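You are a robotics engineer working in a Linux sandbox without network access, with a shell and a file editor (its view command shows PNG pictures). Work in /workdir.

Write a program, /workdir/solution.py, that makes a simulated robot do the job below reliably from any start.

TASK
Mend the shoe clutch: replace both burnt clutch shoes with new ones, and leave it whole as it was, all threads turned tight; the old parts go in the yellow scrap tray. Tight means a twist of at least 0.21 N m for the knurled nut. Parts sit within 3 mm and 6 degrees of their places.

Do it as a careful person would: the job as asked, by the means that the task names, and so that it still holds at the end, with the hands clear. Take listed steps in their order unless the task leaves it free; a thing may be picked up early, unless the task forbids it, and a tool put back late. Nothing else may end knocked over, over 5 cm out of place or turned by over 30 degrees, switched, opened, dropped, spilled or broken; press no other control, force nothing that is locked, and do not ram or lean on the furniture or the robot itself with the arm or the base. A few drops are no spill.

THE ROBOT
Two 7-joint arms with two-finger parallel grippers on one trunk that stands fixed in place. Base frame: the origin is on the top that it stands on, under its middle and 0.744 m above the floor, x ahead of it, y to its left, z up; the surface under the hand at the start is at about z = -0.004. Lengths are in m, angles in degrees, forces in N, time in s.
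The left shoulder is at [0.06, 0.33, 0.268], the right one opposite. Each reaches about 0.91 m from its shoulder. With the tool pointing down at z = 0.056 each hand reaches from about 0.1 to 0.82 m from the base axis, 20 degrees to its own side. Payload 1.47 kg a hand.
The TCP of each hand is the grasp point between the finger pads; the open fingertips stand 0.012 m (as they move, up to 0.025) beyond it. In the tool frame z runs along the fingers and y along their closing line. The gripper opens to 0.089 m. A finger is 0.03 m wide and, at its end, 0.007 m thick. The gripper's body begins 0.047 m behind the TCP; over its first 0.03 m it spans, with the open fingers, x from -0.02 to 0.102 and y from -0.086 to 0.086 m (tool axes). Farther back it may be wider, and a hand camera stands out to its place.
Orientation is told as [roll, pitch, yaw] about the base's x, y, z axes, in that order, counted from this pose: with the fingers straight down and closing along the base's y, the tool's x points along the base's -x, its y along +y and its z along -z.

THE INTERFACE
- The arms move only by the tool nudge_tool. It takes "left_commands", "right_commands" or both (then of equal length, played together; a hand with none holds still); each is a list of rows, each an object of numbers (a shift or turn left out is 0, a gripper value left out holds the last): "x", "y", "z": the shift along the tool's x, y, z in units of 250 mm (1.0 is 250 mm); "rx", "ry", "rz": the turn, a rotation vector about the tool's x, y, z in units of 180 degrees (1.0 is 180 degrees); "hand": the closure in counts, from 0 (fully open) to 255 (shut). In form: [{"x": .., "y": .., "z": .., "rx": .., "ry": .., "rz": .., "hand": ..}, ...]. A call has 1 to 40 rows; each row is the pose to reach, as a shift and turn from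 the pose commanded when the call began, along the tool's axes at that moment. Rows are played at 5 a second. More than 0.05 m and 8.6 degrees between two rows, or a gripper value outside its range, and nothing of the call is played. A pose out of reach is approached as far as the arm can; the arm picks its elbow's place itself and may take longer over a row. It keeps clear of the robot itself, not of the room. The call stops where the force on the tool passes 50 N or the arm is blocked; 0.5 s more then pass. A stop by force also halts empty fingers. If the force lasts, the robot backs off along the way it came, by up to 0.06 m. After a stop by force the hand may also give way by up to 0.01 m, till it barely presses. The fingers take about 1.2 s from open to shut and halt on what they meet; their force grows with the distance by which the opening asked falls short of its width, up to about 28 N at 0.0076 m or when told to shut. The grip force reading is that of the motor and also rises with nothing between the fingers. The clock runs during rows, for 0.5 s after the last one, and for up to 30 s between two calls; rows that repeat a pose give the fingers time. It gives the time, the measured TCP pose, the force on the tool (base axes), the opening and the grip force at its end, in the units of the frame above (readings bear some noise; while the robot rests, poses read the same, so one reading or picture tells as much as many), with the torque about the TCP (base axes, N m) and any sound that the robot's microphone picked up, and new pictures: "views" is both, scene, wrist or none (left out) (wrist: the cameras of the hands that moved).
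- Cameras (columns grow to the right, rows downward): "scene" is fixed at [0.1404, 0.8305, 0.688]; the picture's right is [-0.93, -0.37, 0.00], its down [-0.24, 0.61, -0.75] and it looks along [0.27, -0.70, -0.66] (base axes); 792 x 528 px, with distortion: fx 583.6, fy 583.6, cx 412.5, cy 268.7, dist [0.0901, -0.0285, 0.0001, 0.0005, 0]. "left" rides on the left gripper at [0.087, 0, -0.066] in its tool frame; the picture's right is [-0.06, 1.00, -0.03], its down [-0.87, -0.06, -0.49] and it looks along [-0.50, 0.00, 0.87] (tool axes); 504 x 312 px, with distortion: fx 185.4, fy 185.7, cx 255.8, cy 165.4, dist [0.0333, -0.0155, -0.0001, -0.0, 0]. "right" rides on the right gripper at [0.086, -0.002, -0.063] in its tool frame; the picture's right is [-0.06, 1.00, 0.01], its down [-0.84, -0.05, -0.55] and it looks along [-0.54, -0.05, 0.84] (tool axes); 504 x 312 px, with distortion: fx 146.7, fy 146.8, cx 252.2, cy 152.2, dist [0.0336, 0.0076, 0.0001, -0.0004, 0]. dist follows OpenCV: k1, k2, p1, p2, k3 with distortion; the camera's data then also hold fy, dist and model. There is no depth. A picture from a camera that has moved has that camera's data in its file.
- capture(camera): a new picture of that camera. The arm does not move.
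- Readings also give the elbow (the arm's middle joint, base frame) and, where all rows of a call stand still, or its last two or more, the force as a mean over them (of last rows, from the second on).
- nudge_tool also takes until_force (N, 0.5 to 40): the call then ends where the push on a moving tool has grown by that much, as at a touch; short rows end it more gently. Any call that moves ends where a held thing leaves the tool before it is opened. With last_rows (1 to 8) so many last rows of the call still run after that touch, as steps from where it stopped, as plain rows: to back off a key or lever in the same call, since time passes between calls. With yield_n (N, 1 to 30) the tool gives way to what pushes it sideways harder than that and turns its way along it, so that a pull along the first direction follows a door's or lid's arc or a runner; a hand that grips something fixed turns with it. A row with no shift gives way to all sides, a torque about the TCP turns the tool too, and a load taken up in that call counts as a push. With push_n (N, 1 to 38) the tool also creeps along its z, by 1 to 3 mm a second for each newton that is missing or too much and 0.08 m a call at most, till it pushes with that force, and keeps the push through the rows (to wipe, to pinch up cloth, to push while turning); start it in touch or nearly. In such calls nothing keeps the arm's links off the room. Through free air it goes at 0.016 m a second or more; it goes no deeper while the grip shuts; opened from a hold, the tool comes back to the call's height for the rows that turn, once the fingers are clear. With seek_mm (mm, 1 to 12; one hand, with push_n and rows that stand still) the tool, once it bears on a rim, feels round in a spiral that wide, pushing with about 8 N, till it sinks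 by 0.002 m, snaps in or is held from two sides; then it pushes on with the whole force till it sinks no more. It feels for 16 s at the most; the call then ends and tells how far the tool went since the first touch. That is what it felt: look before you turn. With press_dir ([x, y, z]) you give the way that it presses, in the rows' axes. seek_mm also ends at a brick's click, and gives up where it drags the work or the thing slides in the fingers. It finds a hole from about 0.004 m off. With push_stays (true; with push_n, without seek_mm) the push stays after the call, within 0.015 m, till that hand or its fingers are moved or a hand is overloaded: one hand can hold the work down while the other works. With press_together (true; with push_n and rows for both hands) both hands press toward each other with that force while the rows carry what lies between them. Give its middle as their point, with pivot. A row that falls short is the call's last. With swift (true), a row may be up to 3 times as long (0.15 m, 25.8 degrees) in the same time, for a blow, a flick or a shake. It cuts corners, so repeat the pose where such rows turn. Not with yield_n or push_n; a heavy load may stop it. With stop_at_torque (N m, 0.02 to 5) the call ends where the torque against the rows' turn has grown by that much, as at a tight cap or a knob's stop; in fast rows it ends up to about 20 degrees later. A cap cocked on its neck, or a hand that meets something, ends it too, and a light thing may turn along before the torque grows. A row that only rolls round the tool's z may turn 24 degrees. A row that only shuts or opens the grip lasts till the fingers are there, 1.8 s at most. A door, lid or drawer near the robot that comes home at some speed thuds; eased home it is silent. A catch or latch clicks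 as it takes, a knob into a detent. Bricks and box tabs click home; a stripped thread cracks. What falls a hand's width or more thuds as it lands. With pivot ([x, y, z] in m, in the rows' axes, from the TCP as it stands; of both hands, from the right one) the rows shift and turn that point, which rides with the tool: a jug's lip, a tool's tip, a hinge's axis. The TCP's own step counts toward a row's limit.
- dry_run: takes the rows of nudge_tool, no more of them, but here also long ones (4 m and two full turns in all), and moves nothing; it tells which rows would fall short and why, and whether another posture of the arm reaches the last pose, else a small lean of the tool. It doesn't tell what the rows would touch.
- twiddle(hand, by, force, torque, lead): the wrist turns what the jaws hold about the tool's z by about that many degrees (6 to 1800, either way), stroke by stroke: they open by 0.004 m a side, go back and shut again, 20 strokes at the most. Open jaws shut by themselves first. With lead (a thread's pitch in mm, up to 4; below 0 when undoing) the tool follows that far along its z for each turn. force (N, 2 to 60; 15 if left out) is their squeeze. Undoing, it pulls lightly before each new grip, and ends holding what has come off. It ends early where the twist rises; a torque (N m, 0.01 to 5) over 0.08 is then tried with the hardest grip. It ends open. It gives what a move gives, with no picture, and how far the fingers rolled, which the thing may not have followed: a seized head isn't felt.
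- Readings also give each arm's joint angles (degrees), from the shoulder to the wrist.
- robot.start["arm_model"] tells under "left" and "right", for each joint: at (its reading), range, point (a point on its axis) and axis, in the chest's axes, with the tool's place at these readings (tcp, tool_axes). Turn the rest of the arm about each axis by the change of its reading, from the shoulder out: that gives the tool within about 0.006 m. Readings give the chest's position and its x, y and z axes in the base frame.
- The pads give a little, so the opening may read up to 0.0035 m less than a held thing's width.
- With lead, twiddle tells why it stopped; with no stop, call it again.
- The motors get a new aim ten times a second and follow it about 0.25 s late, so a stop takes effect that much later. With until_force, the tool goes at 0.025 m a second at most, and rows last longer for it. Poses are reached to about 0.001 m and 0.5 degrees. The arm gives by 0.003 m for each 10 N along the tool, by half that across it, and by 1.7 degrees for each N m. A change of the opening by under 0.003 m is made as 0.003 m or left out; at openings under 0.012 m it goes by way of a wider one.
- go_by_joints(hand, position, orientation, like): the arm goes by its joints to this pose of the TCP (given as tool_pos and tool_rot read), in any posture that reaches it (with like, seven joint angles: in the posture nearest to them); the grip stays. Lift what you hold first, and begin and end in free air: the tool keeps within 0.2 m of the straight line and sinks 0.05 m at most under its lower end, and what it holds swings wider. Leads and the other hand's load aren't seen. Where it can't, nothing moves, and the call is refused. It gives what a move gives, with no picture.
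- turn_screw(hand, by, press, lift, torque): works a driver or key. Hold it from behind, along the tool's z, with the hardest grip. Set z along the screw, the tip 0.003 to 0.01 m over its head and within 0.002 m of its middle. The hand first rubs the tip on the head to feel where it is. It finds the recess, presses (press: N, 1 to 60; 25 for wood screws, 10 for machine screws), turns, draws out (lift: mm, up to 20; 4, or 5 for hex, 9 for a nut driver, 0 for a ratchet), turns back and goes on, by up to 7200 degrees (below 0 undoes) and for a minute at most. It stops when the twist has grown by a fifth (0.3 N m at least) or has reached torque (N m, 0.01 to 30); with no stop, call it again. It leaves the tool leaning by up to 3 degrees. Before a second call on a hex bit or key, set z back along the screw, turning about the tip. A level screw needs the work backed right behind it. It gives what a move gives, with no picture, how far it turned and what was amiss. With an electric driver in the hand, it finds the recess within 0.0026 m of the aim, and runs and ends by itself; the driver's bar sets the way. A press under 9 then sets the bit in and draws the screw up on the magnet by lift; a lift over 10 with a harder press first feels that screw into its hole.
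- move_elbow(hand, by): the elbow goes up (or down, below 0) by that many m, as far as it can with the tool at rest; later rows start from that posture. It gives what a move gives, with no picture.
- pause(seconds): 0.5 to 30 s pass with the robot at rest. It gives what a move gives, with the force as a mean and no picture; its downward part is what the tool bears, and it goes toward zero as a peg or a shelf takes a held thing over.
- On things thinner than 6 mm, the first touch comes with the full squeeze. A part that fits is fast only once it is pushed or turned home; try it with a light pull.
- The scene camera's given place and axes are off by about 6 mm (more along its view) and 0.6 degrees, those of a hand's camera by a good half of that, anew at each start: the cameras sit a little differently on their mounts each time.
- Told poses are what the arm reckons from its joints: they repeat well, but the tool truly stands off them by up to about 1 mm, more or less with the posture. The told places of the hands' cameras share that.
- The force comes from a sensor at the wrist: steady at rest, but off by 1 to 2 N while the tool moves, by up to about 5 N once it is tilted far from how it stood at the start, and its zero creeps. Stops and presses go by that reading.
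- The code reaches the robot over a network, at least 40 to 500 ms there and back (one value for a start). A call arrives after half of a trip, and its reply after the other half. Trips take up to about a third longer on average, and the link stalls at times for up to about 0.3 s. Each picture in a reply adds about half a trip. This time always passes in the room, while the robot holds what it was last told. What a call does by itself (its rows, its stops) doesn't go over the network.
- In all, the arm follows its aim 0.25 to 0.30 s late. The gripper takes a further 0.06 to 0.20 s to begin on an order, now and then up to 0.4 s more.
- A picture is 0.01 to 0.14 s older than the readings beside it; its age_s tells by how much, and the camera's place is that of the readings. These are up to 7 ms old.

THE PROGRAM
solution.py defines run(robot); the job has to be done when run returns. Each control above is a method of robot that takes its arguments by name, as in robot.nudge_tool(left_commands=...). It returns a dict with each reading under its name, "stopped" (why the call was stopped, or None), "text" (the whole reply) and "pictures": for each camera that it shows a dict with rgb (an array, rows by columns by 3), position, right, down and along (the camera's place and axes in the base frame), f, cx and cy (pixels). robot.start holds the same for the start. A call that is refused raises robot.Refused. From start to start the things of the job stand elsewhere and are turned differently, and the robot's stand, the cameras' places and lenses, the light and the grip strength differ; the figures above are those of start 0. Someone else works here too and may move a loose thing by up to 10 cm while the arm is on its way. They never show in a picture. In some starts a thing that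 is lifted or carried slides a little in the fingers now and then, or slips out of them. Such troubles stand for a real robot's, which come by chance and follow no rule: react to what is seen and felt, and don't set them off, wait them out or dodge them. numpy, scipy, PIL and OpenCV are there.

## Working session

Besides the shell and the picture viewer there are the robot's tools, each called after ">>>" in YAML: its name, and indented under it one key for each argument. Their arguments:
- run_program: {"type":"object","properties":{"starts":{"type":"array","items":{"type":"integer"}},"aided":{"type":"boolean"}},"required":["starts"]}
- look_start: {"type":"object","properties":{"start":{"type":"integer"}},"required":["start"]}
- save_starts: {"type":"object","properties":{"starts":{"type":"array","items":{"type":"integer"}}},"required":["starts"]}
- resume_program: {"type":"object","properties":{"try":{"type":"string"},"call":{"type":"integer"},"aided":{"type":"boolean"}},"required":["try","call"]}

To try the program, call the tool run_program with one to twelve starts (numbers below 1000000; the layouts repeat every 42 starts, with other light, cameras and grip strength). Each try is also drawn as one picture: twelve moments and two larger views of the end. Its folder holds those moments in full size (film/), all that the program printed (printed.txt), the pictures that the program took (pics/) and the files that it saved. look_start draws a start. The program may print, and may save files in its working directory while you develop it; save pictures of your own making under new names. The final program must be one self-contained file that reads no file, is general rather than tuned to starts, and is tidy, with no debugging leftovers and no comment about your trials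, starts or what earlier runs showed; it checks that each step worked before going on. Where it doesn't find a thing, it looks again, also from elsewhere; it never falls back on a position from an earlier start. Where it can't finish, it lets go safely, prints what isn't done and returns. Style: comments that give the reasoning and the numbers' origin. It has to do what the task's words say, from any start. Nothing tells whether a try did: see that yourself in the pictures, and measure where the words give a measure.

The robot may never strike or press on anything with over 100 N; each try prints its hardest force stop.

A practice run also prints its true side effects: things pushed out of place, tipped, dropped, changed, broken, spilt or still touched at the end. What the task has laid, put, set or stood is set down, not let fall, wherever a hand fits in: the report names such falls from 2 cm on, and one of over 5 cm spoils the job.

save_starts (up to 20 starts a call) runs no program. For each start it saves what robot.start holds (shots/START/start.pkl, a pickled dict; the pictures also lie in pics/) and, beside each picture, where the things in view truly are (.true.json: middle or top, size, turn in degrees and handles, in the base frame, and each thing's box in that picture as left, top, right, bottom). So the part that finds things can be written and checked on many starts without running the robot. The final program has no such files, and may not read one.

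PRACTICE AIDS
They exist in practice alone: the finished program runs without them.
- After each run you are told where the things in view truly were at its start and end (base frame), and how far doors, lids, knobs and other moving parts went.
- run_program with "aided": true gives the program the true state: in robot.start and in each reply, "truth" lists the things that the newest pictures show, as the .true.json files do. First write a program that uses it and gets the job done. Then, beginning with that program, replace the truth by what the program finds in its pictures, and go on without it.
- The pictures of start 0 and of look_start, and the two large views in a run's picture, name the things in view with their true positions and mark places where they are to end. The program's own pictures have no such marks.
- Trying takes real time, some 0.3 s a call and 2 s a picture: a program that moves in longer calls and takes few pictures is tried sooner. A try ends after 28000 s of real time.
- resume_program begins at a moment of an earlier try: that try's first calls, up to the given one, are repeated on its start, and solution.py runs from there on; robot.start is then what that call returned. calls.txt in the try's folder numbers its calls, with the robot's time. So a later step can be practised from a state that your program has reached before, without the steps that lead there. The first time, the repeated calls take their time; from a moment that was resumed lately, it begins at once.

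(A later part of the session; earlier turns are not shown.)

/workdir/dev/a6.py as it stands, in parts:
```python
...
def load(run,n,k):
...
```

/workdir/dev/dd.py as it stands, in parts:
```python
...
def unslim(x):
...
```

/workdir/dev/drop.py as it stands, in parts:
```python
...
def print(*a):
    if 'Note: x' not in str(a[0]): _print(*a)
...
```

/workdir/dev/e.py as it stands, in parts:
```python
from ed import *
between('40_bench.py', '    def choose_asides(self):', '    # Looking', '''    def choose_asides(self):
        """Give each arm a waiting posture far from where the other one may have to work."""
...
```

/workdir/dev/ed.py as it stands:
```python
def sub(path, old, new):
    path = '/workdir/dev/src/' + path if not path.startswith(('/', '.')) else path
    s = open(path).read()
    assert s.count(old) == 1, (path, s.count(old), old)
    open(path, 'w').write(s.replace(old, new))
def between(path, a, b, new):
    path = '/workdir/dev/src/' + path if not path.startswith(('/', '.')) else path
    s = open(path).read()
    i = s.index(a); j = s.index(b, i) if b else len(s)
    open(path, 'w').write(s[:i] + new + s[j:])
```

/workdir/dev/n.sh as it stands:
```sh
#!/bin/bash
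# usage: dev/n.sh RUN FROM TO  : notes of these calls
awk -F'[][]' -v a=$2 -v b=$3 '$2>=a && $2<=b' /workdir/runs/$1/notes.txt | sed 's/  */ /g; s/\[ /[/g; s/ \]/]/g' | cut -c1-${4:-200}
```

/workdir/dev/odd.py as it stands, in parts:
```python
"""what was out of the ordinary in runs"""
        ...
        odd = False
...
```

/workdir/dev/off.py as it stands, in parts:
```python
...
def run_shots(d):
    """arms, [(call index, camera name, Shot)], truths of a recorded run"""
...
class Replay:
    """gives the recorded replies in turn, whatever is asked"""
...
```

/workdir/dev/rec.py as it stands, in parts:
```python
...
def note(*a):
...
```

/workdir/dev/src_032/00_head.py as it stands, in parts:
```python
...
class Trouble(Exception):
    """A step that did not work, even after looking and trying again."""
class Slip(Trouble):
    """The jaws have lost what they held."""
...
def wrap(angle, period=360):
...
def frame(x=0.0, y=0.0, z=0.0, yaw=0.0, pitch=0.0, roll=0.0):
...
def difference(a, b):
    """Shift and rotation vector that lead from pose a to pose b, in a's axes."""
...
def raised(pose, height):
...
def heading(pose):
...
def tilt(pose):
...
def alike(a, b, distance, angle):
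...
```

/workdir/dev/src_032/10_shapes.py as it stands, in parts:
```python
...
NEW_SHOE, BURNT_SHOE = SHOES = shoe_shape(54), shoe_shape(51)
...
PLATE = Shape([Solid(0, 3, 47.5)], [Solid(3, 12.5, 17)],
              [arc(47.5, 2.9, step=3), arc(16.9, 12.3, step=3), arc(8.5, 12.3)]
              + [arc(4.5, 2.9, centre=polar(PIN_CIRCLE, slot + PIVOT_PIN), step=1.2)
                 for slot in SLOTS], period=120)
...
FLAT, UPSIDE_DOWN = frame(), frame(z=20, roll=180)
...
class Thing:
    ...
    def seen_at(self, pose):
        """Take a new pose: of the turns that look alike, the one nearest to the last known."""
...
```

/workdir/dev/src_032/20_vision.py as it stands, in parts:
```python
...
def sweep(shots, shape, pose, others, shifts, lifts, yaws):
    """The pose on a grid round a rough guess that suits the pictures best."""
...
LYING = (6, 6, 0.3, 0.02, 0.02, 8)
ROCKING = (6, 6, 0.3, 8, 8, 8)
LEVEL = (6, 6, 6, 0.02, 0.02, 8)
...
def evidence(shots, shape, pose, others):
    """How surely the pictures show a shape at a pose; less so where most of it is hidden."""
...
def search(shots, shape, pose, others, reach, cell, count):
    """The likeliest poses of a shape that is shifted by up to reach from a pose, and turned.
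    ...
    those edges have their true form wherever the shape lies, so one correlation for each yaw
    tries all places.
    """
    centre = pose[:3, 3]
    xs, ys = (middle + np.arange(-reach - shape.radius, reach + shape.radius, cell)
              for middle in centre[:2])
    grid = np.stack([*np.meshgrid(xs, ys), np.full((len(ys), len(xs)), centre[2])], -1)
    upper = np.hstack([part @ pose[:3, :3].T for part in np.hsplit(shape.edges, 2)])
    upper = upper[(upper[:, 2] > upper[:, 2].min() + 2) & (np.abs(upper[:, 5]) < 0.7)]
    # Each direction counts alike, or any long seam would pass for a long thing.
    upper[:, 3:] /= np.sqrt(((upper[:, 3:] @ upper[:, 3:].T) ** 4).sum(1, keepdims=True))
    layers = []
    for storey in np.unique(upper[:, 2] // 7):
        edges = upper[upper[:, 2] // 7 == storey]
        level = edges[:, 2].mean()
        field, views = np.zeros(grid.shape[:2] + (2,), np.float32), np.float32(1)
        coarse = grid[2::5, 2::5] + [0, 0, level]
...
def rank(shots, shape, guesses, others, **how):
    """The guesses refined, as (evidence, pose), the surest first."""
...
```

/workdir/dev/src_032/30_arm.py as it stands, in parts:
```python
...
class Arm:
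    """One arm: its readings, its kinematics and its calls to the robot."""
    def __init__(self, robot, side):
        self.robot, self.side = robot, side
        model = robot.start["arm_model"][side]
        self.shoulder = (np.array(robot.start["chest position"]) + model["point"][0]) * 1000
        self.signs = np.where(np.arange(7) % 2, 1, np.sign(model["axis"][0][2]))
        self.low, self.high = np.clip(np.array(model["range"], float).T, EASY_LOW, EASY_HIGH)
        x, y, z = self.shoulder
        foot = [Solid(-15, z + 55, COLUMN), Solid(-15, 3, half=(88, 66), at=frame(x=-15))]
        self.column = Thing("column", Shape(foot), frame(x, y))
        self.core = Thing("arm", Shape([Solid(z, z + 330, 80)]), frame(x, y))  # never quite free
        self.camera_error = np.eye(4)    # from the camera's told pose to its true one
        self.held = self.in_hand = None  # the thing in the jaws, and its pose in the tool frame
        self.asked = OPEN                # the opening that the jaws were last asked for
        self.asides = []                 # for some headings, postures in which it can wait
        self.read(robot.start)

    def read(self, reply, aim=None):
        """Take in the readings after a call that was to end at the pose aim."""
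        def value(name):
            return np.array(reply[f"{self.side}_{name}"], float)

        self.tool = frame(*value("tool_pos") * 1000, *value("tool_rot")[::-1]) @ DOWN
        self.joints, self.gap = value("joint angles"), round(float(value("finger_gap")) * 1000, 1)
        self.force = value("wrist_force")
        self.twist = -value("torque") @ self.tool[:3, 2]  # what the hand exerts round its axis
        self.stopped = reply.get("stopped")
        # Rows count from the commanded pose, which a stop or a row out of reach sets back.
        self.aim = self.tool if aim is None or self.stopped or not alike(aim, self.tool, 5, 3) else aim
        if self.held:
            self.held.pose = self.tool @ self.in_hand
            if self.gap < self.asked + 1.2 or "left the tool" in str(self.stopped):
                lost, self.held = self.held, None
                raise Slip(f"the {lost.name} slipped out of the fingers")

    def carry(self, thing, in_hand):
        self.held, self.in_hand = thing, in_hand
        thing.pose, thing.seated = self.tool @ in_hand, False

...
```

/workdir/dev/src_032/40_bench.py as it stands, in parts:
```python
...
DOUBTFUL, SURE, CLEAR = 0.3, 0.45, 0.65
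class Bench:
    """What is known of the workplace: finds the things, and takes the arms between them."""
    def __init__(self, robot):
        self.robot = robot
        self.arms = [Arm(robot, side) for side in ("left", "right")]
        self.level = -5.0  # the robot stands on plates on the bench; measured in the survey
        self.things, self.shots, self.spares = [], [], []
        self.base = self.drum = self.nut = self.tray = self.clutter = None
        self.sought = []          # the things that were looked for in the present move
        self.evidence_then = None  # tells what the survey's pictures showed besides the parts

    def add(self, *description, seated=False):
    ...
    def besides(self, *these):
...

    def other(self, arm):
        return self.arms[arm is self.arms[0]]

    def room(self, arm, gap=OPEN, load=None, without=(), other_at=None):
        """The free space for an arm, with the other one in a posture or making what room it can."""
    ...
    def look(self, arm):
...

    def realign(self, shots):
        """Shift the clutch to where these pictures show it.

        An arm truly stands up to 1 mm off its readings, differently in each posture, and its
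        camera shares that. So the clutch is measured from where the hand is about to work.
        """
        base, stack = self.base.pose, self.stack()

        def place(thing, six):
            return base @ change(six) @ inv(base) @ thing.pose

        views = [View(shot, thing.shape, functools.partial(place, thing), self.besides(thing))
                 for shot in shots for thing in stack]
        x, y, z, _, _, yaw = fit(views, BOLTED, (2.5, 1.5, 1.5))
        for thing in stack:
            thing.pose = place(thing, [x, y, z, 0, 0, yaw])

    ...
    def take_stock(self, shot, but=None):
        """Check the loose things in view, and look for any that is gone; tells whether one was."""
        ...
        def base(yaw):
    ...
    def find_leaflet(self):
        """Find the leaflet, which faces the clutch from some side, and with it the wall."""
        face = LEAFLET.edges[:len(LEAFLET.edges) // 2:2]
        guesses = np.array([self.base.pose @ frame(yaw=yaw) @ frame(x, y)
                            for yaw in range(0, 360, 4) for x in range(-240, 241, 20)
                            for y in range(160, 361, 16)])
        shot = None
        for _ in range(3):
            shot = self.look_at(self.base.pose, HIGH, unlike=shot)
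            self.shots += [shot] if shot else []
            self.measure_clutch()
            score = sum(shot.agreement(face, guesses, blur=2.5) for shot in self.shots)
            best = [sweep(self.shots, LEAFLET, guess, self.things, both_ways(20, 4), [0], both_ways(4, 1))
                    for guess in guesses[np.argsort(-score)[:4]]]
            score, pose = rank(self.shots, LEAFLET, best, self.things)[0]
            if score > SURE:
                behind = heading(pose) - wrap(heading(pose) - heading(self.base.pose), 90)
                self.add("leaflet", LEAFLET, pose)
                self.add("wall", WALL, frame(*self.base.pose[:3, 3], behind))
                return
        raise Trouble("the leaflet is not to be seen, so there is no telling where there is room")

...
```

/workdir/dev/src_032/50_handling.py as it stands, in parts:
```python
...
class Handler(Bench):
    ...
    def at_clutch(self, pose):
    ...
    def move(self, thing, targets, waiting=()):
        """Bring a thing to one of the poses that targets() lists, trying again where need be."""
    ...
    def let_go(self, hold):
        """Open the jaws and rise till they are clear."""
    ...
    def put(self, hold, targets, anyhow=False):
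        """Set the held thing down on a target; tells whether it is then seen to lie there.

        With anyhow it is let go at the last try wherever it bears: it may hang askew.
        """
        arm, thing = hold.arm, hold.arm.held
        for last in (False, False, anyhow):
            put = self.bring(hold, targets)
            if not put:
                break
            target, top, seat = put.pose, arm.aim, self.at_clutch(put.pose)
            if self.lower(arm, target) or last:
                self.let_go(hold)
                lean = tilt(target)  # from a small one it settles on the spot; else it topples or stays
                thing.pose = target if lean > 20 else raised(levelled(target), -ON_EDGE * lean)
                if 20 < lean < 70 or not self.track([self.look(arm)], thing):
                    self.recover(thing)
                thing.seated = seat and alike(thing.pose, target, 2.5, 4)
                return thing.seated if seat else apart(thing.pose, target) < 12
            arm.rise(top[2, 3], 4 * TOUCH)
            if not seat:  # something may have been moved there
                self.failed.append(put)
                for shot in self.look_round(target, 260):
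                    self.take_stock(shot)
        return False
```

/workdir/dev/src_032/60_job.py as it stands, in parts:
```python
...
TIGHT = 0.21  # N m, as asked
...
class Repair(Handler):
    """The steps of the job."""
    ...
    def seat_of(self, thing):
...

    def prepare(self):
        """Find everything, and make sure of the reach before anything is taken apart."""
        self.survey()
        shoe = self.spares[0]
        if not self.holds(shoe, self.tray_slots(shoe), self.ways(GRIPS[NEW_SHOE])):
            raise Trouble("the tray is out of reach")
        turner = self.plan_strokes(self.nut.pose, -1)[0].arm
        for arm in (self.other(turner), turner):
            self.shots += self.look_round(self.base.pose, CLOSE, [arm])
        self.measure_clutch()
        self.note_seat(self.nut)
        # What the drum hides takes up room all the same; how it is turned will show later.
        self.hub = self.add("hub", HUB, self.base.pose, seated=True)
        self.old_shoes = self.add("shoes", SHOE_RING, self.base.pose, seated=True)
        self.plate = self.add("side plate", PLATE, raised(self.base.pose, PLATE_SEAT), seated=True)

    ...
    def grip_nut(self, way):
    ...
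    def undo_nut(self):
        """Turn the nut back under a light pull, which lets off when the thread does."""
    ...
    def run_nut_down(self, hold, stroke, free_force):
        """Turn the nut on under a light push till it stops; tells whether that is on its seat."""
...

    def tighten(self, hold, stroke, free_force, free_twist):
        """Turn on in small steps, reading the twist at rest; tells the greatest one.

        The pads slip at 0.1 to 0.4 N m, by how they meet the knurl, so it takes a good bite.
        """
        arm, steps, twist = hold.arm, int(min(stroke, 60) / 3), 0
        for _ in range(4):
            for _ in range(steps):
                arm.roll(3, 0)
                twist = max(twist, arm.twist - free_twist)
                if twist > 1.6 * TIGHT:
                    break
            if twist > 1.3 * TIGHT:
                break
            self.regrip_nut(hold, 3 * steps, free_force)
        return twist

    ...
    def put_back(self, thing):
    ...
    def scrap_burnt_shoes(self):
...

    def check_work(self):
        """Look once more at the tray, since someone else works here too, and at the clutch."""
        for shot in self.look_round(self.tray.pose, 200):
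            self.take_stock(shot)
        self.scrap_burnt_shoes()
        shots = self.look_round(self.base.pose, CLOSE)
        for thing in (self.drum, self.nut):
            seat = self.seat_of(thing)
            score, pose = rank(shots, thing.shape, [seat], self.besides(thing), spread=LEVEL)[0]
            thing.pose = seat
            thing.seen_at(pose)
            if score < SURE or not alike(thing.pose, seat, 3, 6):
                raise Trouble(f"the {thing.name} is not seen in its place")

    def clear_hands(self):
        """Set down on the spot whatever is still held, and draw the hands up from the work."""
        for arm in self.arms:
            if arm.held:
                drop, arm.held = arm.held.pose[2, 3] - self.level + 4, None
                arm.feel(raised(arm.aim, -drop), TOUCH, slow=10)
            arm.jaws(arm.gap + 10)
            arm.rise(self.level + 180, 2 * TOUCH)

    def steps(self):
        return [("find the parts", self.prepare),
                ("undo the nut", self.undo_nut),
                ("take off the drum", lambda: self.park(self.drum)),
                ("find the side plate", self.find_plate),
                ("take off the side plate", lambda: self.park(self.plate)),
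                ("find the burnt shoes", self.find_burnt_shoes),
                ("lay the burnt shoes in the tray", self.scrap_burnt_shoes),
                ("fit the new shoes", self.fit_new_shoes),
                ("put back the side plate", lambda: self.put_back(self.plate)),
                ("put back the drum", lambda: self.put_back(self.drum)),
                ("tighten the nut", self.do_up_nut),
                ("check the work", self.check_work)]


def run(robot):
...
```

```bash
cd /workdir && cat > dev/ends.py <<'P'
"""true end state of aided runs"""
import pickle,glob,sys
def w(a,p): return (a+p/2)%p-p/2
out=[]
for d in sorted(x for a in sys.argv[1:] for x in glob.glob('/workdir/runs/'+a)):
    try: L=pickle.load(open(d+'/log.pkl','rb'))
    except Exception: continue
    if 'nut took' not in open(d+'/printed.txt').read(): continue
    Y=[];before=None
    for n,kw,r in L:
        if 'stop_at_torque' in kw and before is None and Y: before=Y[-1]
        for t in (isinstance(r,dict) and r.get('truth') or []):
            if t['name']=='clutch drum' and 'centre' in t: Y.append(t['yaw'])
    if Y: out.append((round(w(before-Y[0],60)),round(w(Y[-1]-before,60))))
print(len(out),sorted(o[0] for o in out),sorted(o[1] for o in out),sep='\n')
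P
python3 dev/ends.py '02[4589]_*' '03[012]_*'; python3 dev/odd.py '032_start103[1-5]' '032_start102[568]' '032_start1030' | cut -c1-170
```

```text
53
[-1, -1, -1, -1, -1, -1, -1, -1, -1, -1, -1, -1, -1, -1, 0, 0, 0, 0, 0, 0, 0, 0, 0, 0, 0, 0, 0, 0, 0, 0, 0, 0, 0, 0, 0, 0, 0, 0, 0, 0, 0, 0, 0, 0, 0, 1, 1, 1, 1, 1, 1, 1, 1]
[-8, -4, -2, 0, 0, 0, 0, 0, 0, 0, 0, 0, 0, 0, 0, 0, 0, 0, 0, 0, 0, 0, 0, 0, 0, 0, 0, 0, 0, 0, 0, 0, 0, 0, 0, 0, 0, 0, 0, 0, 0, 0, 0, 0, 0, 0, 0, 0, 0, 0, 0, 0, 3]
== 032_start1025
   [215] t=480.7 in hand new shoe [-0.03 0.78 0.72 -0.36 0.04 3.19] ev 0.81 gap 31.30 | true-est [-0.56 -0.42 0.46] yaw 0.1 tilt 0
   [408] t=909.5 cpu 44 s
== 032_start1026
   [169] t=419.6 lower burnt shoe True [0.63 0.34 -2.3 0. 0.14 -0.13] | true-est [-0.89 0.29 2.81] yaw -0.4 tilt 1
   [184] t=453.9 lower burnt shoe True [0.65 0. -1.77 -0.02 -0.22 -0.07] | true-est [-1.29 0.03 2.19] yaw -0.3 tilt 2
   [351] t=860.1 cpu 33 s
== 032_start1028
   [207] t=457.3 reached False new shoe right cost 97.89 [208.59 6.97 -2.35]
   [355] t=817.0 cpu 57 s
== 032_start1030
   [296] t=614.7 in hand nut [-0.44 -0.2 -0.63 0.11 1.58 -0.06] ev 0.45 gap 29.30 | true-est [-0.35 -0.95 -0.71] yaw -0.4 tilt 0
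   [385] t=807.2 cpu 46 s
== 032_start1031
   [111] t=258.1 nudge_tool stopped in row 10 (right hand): the held thing left the tool; the commanded pose is now the measured one
   [268] t=571.4 reached False drum right cost 4.43 [93.2 143.05 -7.68]
   [276] t=592.6 NOT brought
   [313] t=667.7 in hand nut [-0.25 0.19 -0.35 -0.17 1.14 0.06] ev 0.46 gap 29.60 | true-est [0.06 0.74 0.27] yaw -0.0 tilt 0
   [318] t=679.8 nudge_tool the right tool went since the first touch: [-0.002, -0.0002, -0.006] | stopped in row 3 (right hand): it sank and bears again, or is held from
   [318] t=679.8 play right 3 [0. 0. 0. 0. 0. 0.] None {'push_n': 8, 'seek_mm': 3} -> z 109.30 gap 29.60 F [0.2 0.6 1.1] T 0.01 j7 35.70 STOP
   [417] t=896.9 cpu 49 s
== 032_start1032
   [184] t=382.6 in hand burnt shoe [-0.96 0.33 -0.47 -0.32 2.79 -0.33] ev 0.82 gap 77.10 | true-est [-1.45 0.31 -0.91] yaw -0.4 tilt 0
   [288] t=600.7 go_by_joints stopped (left hand): the held thing left the tool; the commanded pose is now the measured one
   [292] t=613.2 cpu 40 s
== 032_start1033
   [105] t=266.1 lower nut True [-0.47 -0.8 1.75 -0.09 -0. -0.21] | true-est [0.12 0.77 -1.22] yaw 0.2 tilt 1
   [291] t=687.5 in hand nut [0. 0. 0. 0. 0. -0.] ev 0.42 gap 30.10 | true-est [-0.46 0.83 -0.18] yaw -0.0 tilt 1
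   [376] t=897.0 track tray True [0.82 -0.47 -0. -0.04] ev 0.94 | true-est [4.14 0.86 0.87] yaw -0.3 tilt 0
   [385] t=919.8 cpu 43 s
== 032_start1034
   [112] t=257.8 nudge_tool stopped in row 9 (right hand): the held thing left the tool; the commanded pose is now the measured one
   [125] t=292.0 go_by_joints stopped (right hand): the held thing left the tool; the commanded pose is now the measured one
   [156] t=358.8 nudge_tool stopped in row 10 (right hand): the held thing left the tool; the commanded pose is now the measured one
   [198] t=451.7 lower burnt shoe True [0.43 0.32 -2.41 0.05 -0.01 -0.06] | true-est [-1.85 -1.33 2.07] yaw -0.2 tilt 1
   [229] t=517.8 in hand new shoe [1.27 0.37 3.89 -0.17 -0.08 2.39] ev 0.79 gap 32.40 | true-est [0.58 0.25 -0.28] yaw 0.4 tilt 0
   [250] t=561.5 in hand new shoe [-0.91 -0.02 0.19 -0.03 3.21 0.01] ev 0.84 gap 77.20 | true-est [0.25 0.5 0.15] yaw 0.4 tilt 3
   [266] t=594.5 realign right [-0.28 1.52 0.03] 0.09 -> [233.49 154.07 -2.46]
   [399] t=886.6 cpu 70 s
== 032_start1035
   [109] t=289.2 in hand nut [-0.35 -0.26 -0.53 0.23 0.96 -0.07] ev 0.53 gap 30.00 | true-est [0.02 -0.76 -1.11] yaw -0.3 tilt 0
   [186] t=467.6 in hand burnt shoe [-0.69 0.16 -0.57 -0.1 3.28 -1.75] ev 0.72 gap 77.20 | true-est [-0.76 -0.32 1.12] yaw -1.2 tilt 0
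   [298] t=752.0 in hand nut [-0.24 -0.18 -0.83 0.13 1.48 -0.06] ev 0.51 gap 30.00 | true-est [0.24 0.08 -0.02] yaw -0.1 tilt 0
   [408] t=1031.7 cpu 47 s
```

```bash
cd /workdir && dev/n.sh 032_start1031 258 300 | grep -v " play " | sed 's/  */ /g' | cut -c1-150; python3 - <<'P'
import pickle
L=pickle.load(open('runs/032_start1032/log.pkl','rb'))
print([k for k in L[288][2]], L[288][2]['left_finger_gap']); print([k for k in L[286][2]])
P
python3 dev/pv.py 032_start1031 312-314 413-417
```

```text
[260] t=558.8 track side plate True [0.34 -0.34 0. -0.22] ev 0.79 | true-est [-0.73 0.18 0.28] yaw 0.0 tilt 0
[260] t=558.8 REACH drum right cost 4.43 [93.38 143.02 -7.68]
[264] t=565.0 track drum True [0.13 0.15 -0. 0.05] ev 0.94 | true-est [-0.21 0.87 0.68] yaw -0.2 tilt 0
[264] t=565.0 track nut False [-0. 0. 0. 0.] ev 0.28 | true-est [0.5 0.98 0.95] yaw 0.0 tilt 0
[268] t=571.4 track drum True [-0.12 -0.1 0. -0.] ev 0.89 | true-est [-0.33 0.98 0.68] yaw -0.2 tilt 0
[268] t=571.4 track tray False [-0. 0. 0. -0.] ev 0.00 | true-est [1.32 -0.34 1.73] yaw 0.1 tilt 0
[268] t=571.4 track burnt shoe False [0. -0. -0. 0.] ev 0.00
[268] t=571.4 track burnt shoe False [0. 0. 0. 0.] ev 0.00
[268] t=571.4 track drum True [0.05 0.13 -0. 0.02] ev 0.90 | true-est [-0.2 0.95 0.68] yaw -0.3 tilt 0
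[268] t=571.4 reached False drum right cost 4.43 [93.2 143.05 -7.68]
[268] t=571.4 REACH drum right cost 11.84 [93.2 143.05 -7.68]
[272] t=582.4 track drum True [-0.1 -0.19 0. 0.04] ev 0.93 | true-est [-0.4 1.02 0.68] yaw -0.3 tilt 0
[275] t=589.3 reached True drum right cost 11.84 [93.5 143.03 -7.68]
[276] t=592.6 NOT brought
[278] t=595.5 in hand drum [0.69 0.13 0.05 0.21 -0.23 0.11] ev 0.86 gap 30.80 | true-est [-0.41 0.63 -0.15] yaw 0.2 tilt 0
[279] t=597.0 BROUGHT [107.43 60.17 -7.28] 100.00 tilt 0.00
[280] t=601.5 lower drum True [0.99 0.28 -0.47 -0.15 0.03 -0.21] | true-est [-0.91 -0.1 0.75] yaw 0.2 tilt 0
[283] t=607.2 track drum True [1. 0.61 0. -0.16] ev 0.93 | true-est [-0.65 0.95 0.28] yaw 0.2 tilt 0
[283] t=607.2 REACH drum right cost 8.52 [106.65 61.05 -7.28]
[287] t=614.2 track drum True [-0.13 0.13 -0. -0.08] ev 0.89 | true-est [-0.55 1.1 0.28] yaw 0.2 tilt 0
[290] t=621.1 reached True drum right cost 8.52 [106.57 60.84 -7.28]
[295] t=628.8 in hand drum [-0.32 0.69 0.09 -0.55 -0.32 -0.06] ev 0.70 gap 30.80 | true-est [0.16 0.4 0.19] yaw -0.4 tilt 0
[295] t=628.8 realign right [0.19 -0.65 0.] 0.23 -> [201. 262.7 -7.28]
[296] t=630.3 BROUGHT [201. 262.7 28.42] 55.37 tilt 0.00
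[297] t=637.7 lower drum True [-0.19 -0.36 -0.12 -0.15 0.06 -0.12] | true-est [-0.15 1.62 -0.3] yaw -0.3 tilt 1
[300] t=643.9 track drum True [0.68 0.24 0. -0.28] ev 0.89 | true-est [-0.19 0.61 0.58] yaw -0.1 tilt 0
[300] t=643.9 REACH nut right cost 54.54 [181.67 130.09 -7.83]
['stopped', 'text', 'time_s', 'left_tool_pos', 'left_tool_rot', 'left_wrist_force', 'left_torque', 'left_finger_gap', 'left_grasp_force', 'left_joint angles', 'left_elbow', 'right_tool_pos', 'right_tool_rot', 'right_wrist_force', 'right_torque', 'right_finger_gap', 'right_grasp_force', 'right_joint angles', 'right_elbow', 'chest position', 'chest axes', 'stopped (left hand)', 'truth', 'pictures'] 0.0195
['stopped', 'text', 'time_s', 'left_tool_pos', 'left_tool_rot', 'left_wrist_force', 'left_mean force', 'left_torque', 'left_finger_gap', 'left_grasp_force', 'left_joint angles', 'left_elbow', 'right_tool_pos', 'right_tool_rot', 'right_wrist_force', 'right_mean force', 'right_torque', 'right_finger_gap', 'right_grasp_force', 'right_joint angles', 'right_elbow', "left joints allow a turn about the tool's z of", 'chest position', 'chest axes', 'truth', 'pictures']
['313 right', '414 left']
```

View /workdir/dev/s1.png

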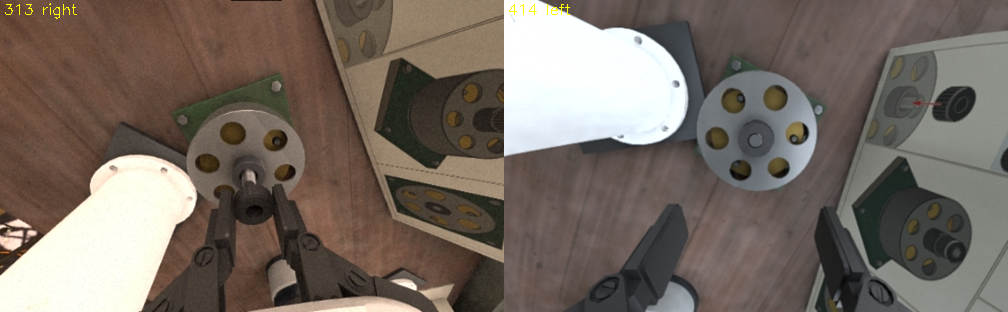

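```bash
cd /workdir/dev && cat > e13.py <<'P'
"""replay runs and keep the pictures taken after each seating -> /tmp/seat_RUN.pkl"""
from off import *
import off
SH={v:k for k,v in list(vars(off).items()) if isinstance(v,Shape)}
def slim(x): return dict(x.data), x.arm.camera_error, [(p.name, p.pose, (p.shape.centres, p.shape.radii) if isinstance(p.shape, Balls) else None) for p in x.robot_parts], x.arm.gap
def keep(s,kind,shots,thing): OUT.append((kind,R.i,[slim(x) for x in shots],[(t.name,SH[t.shape],t.pose,t.seated,t is thing) for t in s.things if t.shape in SH],s.level,R.L[R.i][2].get('truth')))
tr=Bench.track
def track(s,shots,thing):
    if sys._getframe(1).f_code.co_name=='put' and s.at_clutch(thing.pose): keep(s,'put',shots,thing)
    return tr(s,shots,thing)
Bench.track=track
lr=Bench.look_round
def look_round(s,pose,*a):
    r=lr(s,pose,*a)
    if sys._getframe(1).f_code.co_name=='check_work' and pose is s.base.pose:
        for t in (s.drum,s.nut): t.pose=s.seat_of(t)
        for t in (s.drum,s.nut): keep(s,'end',r,t)
    return r
Bench.look_round=look_round
for d in sys.argv[1:]:
    off.CHANCE=np.random.default_rng(0); OUT=[]; R=Replay(d)
    try: off.run(R)
    except R.End as e: print('end',e)
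    print(d,R.i,len(R.L),len(OUT)); pickle.dump(OUT,open(f'/tmp/seat_{d}.pkl','wb'))
P
export OMP_NUM_THREADS=1; (python3 e13.py 032_start1029 032_start1025 032_start1026 032_start1027 032_start1028 > /tmp/a.txt 2>&1 & python3 e13.py 032_start103{0,1,2,3,4,5} > /tmp/b.txt 2>&1 & wait); grep -h -E "^032|^end|Error" /tmp/a.txt /tmp/b.txt
```

```text
032_start1029 1209 1210 16
032_start1025 408 409 7
032_start1026 351 352 7
032_start1027 381 382 7
032_start1028 355 356 7
032_start1030 385 386 7
032_start1031 417 418 7
032_start1032 292 293 4
032_start1033 385 386 7
032_start1034 399 400 7
032_start1035 408 409 7
```

```bash
cd /workdir/dev && cat > e14.py <<'P'
from dd import *
import off
def cases():
    for f in sorted(glob.glob('/tmp/seat_*.pkl')):
        for kind,i,shots,known,level,truth in pickle.load(open(f,'rb')):
            b=Repair.__new__(Repair); b.things=[]; b.level=level; b.arms=[]
            for nm,s,p,se,me in known:
                t=b.add(nm,getattr(off,s),p,seated=se)
                if me: T_=t
                if nm=='base': b.base=t
            yield f[-8:-4],kind,i,b,T_,[unslim(x) for x in shots]
if __name__=='__main__':
  rows=[]
  for r,kind,i,b,t,shots in cases():
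    on=inv(b.base.pose)@t.pose; t.seated=False; b.realign(shots); seat=b.base.pose@on; o=b.besides(t); res=[]
    for sp in (0.02,0.15,6):
      for low in (0,6):
        s0=raised(seat,-low)
        g=sweep(shots,t.shape,s0,o,[0],range(0,13,2),[0]); sc,p=rank(shots,t.shape,[g],o,spread=(sp,sp,6,.02,.02,8),widths=(2.5,1.5))[0]
        res+=[(p-s0)[2,3]]
    rows.append((t.name,kind,r,i,np.array(res).round(1),round(float(sc),2),round(float(evidence(shots,t.shape,seat,o)),2)))
  for k in sorted(set(x[:2] for x in rows)):
    print(k)
    bad=lambda x:x[2]=='1029' and x[3]>700
    A=np.array([[*x[4],*x[5:]] for x in rows if x[:2]==k and not bad(x)]); print(A.min(0),A.max(0),sep='\n')
    for x in [x for x in rows if x[:2]==k and bad(x)][:3]: print('   ',x[2:])
P
OMP_NUM_THREADS=1 python3 e14.py
```

```text
('drum', 'end')
[-0.4   5.6  -0.4   5.6  -0.4   5.6   0.58  0.53]
[0.7  6.7  0.7  6.7  0.6  6.6  0.97 0.97]
('drum', 'put')
[-1.5   4.5  -1.1   4.9  -0.6   5.3   0.77  0.76]
[0.3  6.3  0.5  6.5  0.7  6.7  0.95 0.94]
    ('1029', 814, array([ 5.6, 11.6,  5.4, 11.4,  5.1, 11.1]), 0.92, 0.66)
('new shoe', 'put')
[-1.2   4.8  -1.2   4.8  -0.8   5.2   0.72  0.63]
[0.9  6.9  0.8  6.8  0.5  6.5  0.9  0.89]
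('nut', 'end')
[-1.2   4.8  -1.1   4.9  -0.8   5.2   0.58  0.56]
[2.7  8.8  2.7  8.8  3.2  9.2  0.77 0.75]
('nut', 'put')
[-0.8   5.2  -0.8   5.2  -0.5   5.5   0.57  0.51]
[0.3  6.3  0.3  6.3  0.7  6.8  0.81 0.81]
    ('1029', 829, array([-1.4,  4.2, -1.5,  4.2, -1.3,  7.2]), 0.78, 0.71)
    ('1029', 885, array([-2.1,  3.9, -2.1,  3.9, -2.2,  4.3]), 0.75, 0.6)
    ('1029', 905, array([-2.5,  3.5, -2.4,  3.5, -2.3,  3.4]), 0.77, 0.57)
('side plate', 'put')
[-1.    5.   -0.9   5.1  -0.3   5.6   0.72  0.71]
[0.6  6.6  0.5  6.5  1.1  7.1  0.8  0.81]
    ('1029', 717, array([ 5.9, 11.9,  5.9, 11.9,  6. , 12. ]), 0.57, 0.29)
```

```bash
cd /workdir/dev && python3 - <<'P'
from ed import *
import re
sub('20_vision.py','upper[:, 2] > upper[:, 2].min() + 2','upper[:, 2] > upper[:, 2].min(initial=0) + 2')
between('40_bench.py','    def track(','    def realign','''    def track(self, shots, thing, fitted=False):
        """Measure a thing anew where it was; tells whether it showed there.

        A part that was just fitted may be caught some way over its seat. A picture tells heights
        to 1 mm, so short of that the known height is the better one.
        """
        shape, others, pose = thing.shape, self.besides(thing), thing.pose
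        spread = LYING if abs(wrap(tilt(pose), 180)) < 2 else ROCKING
        if fitted:
            pose, spread = sweep(shots, shape, pose, others, [0], range(0, 13, 2), [0]), LEVEL
        score, pose = rank(shots, shape, [pose], others, spread=spread)[0]
        if score < SURE:
            return False
        rise = (pose - thing.pose)[2, 3]
        if shape in (NEW_SHOE, PLATE):  # only the holes tell which face is up, or how it is turned
            rival = (pose @ UPSIDE_DOWN if shape is NEW_SHOE
                     else sweep(shots, shape, pose, others, [0], [0], range(0, 120, 2)))
            pose = rival if evidence(shots, shape, rival, others) > score + 0.05 else pose
        thing.seen_at(pose if fitted and rise > 2.5 else raised(pose, -rise))
        return True

''')
sub('50_handling.py','not self.track([self.look(arm)], thing):\n                    self.recover','not self.track([self.look(arm)], thing, seat):\n                    self.recover')
sub('40_bench.py','''    def other(self, arm):
        return self.arms[arm is self.arms[0]]

''','')
sub('40_bench.py','''        self.arms = [Arm(robot, side) for side in ("left", "right")]
''','''        self.arms = left, right = Arm(robot, "left"), Arm(robot, "right")
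        left.other, right.other = right, left
''')
for f in ('40_bench.py','50_handling.py','60_job.py'):
    s=open('src/'+f).read(); open('src/'+f,'w').write(re.sub(r'self\.other\((\w+)\)',r'\1.other',s))
sub('30_arm.py','''        self.camera_error = np.eye(4) ''','''        self.other = None                # the other arm
        self.camera_error = np.eye(4) ''')
between('30_arm.py','''        if self.held:
            self.held.pose = self.tool''','''    def carry''','''        if self.held:
            self.held.pose = self.tool @ self.in_hand
            if self.gap < self.asked + 1.2 or "left the tool" in str(self.stopped):
                lost, self.held = self.held, None
                raise Slip(f"the {lost.name} slipped out of the fingers")
        elif self.other and self.other.held:  # a load may also slip while its arm waits
            self.other.read(reply, self.other.aim)

''')
between('60_job.py','''        for _ in range(3):
            self.move(self.nut, thread_start)''','''    def tighten''','''        for retry in range(3):
            if retry:  # the nut has jammed on its way or dragged the drum round: start both anew
                self.undo_nut()
                self.put_back(self.drum)
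            self.move(self.nut, thread_start)
            hold, stroke = self.grip_nut(1)
            free_force, free_twist = hold.arm.force, hold.arm.twist
            down = self.run_nut_down(hold, stroke, free_force)
            twist = down and self.tighten(hold, stroke, free_force, free_twist)
            self.let_go(hold)
            shot = self.look(hold.arm)
            if down and self.is_in_place(shot, self.drum) and self.is_in_place(shot, self.nut):
                break
        else:
            raise Trouble("the nut and the drum do not go into their places")
        if twist < TIGHT + 0.03:  # twice the reading's noise
            raise Trouble(f"the nut took only {twist:.2f} N m")
        print(f"The nut took {twist:.2f} N m.")

''')
sub('60_job.py','''    def prepare(self):''','''    def is_in_place(self, shot, thing):
        """Whether a picture agrees that a part is within the 3 mm and 6 degrees that are asked."""
        thing.pose = self.seat_of(thing)
        self.track([shot], thing, fitted=True)
        return alike(thing.pose, self.seat_of(thing), 3, 5.5)

    def prepare(self):''')
between('60_job.py','''    def check_work''','''    def clear_hands''','''    def check_tray(self):
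        """Look once more at the burnt shoes, since someone else works here too."""
        for shot in self.look_round(self.tray.pose, 200):
            self.take_stock(shot)
        self.scrap_burnt_shoes()

''')
sub('60_job.py','("check the work", self.check_work)','("check the tray", self.check_tray)')
P
grep -n "other(" t.py drop.py rec.py | head; cat > e15.py <<'P'
from e14 import *
rows=[]
for r,kind,i,b,t,shots in cases():
    seat=t.pose; ok=b.track(shots,t,True); d=difference(seat,t.pose); rows.append((t.name,kind,r,i,ok,round(norm(d[:3]),1),round(norm(d[3:]),1)))
for x in rows:
    if not x[4] or x[5]>1.3 or x[6]>1.5: print(x)
P
OMP_NUM_THREADS=1 python3 e15.py
```

```text
('drum', 'end', '1027', 378, True, np.float64(0.8), np.float64(7.2))
('side plate', 'put', '1029', 717, True, np.float64(6.1), np.float64(13.0))
('drum', 'put', '1029', 814, True, np.float64(5.0), np.float64(0.5))
('nut', 'put', '1029', 829, True, np.float64(3.3), np.float64(0.0))
('nut', 'put', '1029', 885, True, np.float64(4.3), np.float64(0.0))
('nut', 'put', '1029', 965, True, np.float64(3.3), np.float64(0.0))
('nut', 'put', '1029', 1009, True, np.float64(4.5), np.float64(0.0))
('nut', 'put', '1029', 1128, False, np.float64(0.0), np.float64(0.0))
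('nut', 'put', '1029', 1152, False, np.float64(0.0), np.float64(0.0))
('nut', 'end', '1031', 414, True, np.float64(3.6), np.float64(0.0))
('nut', 'put', '1035', 303, True, np.float64(1.8), np.float64(0.0))
('drum', 'end', '1035', 405, True, np.float64(0.7), np.float64(3.6))
```

```bash
cd /workdir/dev && python3 - <<'P'
from ed import *
between('60_job.py','    def is_in_place','    def prepare','''    def is_astray(self, shot, thing):
        """Whether a picture shows a part farther off its seat than the 3 mm and 6 degrees allowed."""
        seat = thing.pose = self.seat_of(thing)
        return self.track([shot], thing, fitted=True) and not alike(thing.pose, seat, 3, 5.5)

''')
sub('60_job.py','if down and self.is_in_place(shot, self.drum) and self.is_in_place(shot, self.nut):','if down and not any(self.is_astray(shot, thing) for thing in (self.drum, self.nut)):')
P
cat > /tmp/p.py <<'P'
from off import *
arms,shots,tr=run_shots('/workdir/runs/032_start1029')
S=[s for i,c,s in shots if i in (154,156)]
for sc,p in rank(S,PLATE,search(S,PLATE,frame(300,30,0),[],150,1.5,3),[]): print(sc,p[:3,3],heading(p))
P
cp /tmp/p.py e16.py; python3 e16.py
cat > retry.py <<'P'
# ---- practice only: the first tightening is taken as failed ----
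_astray = Repair.is_astray
def _once(s, shot, thing):
    r = _astray(s, shot, thing); note('ASTRAY', thing.name, r, difference(s.seat_of(thing), thing.pose))
    if not hasattr(s, 'forced') and int(1e4 * abs(s.robot.start['left_tool_pos'][0])) % 4 == 0:
        s.forced = True; print('(forced retry)'); return True
    return r
Repair.is_astray = _once
P
cd ..; dev/build.sh dev/retry.py dev/rec.py
```

```text
0.9108190344002103 [307.51  22.28   0.08] 39.94777916336645
0.2407090400754739 [325.93 -10.97  -0.03] 99.27343718116944
0.23687530703745047 [214.16 -20.02  -0.  ] 3.6666006047076958
2182 lines
```

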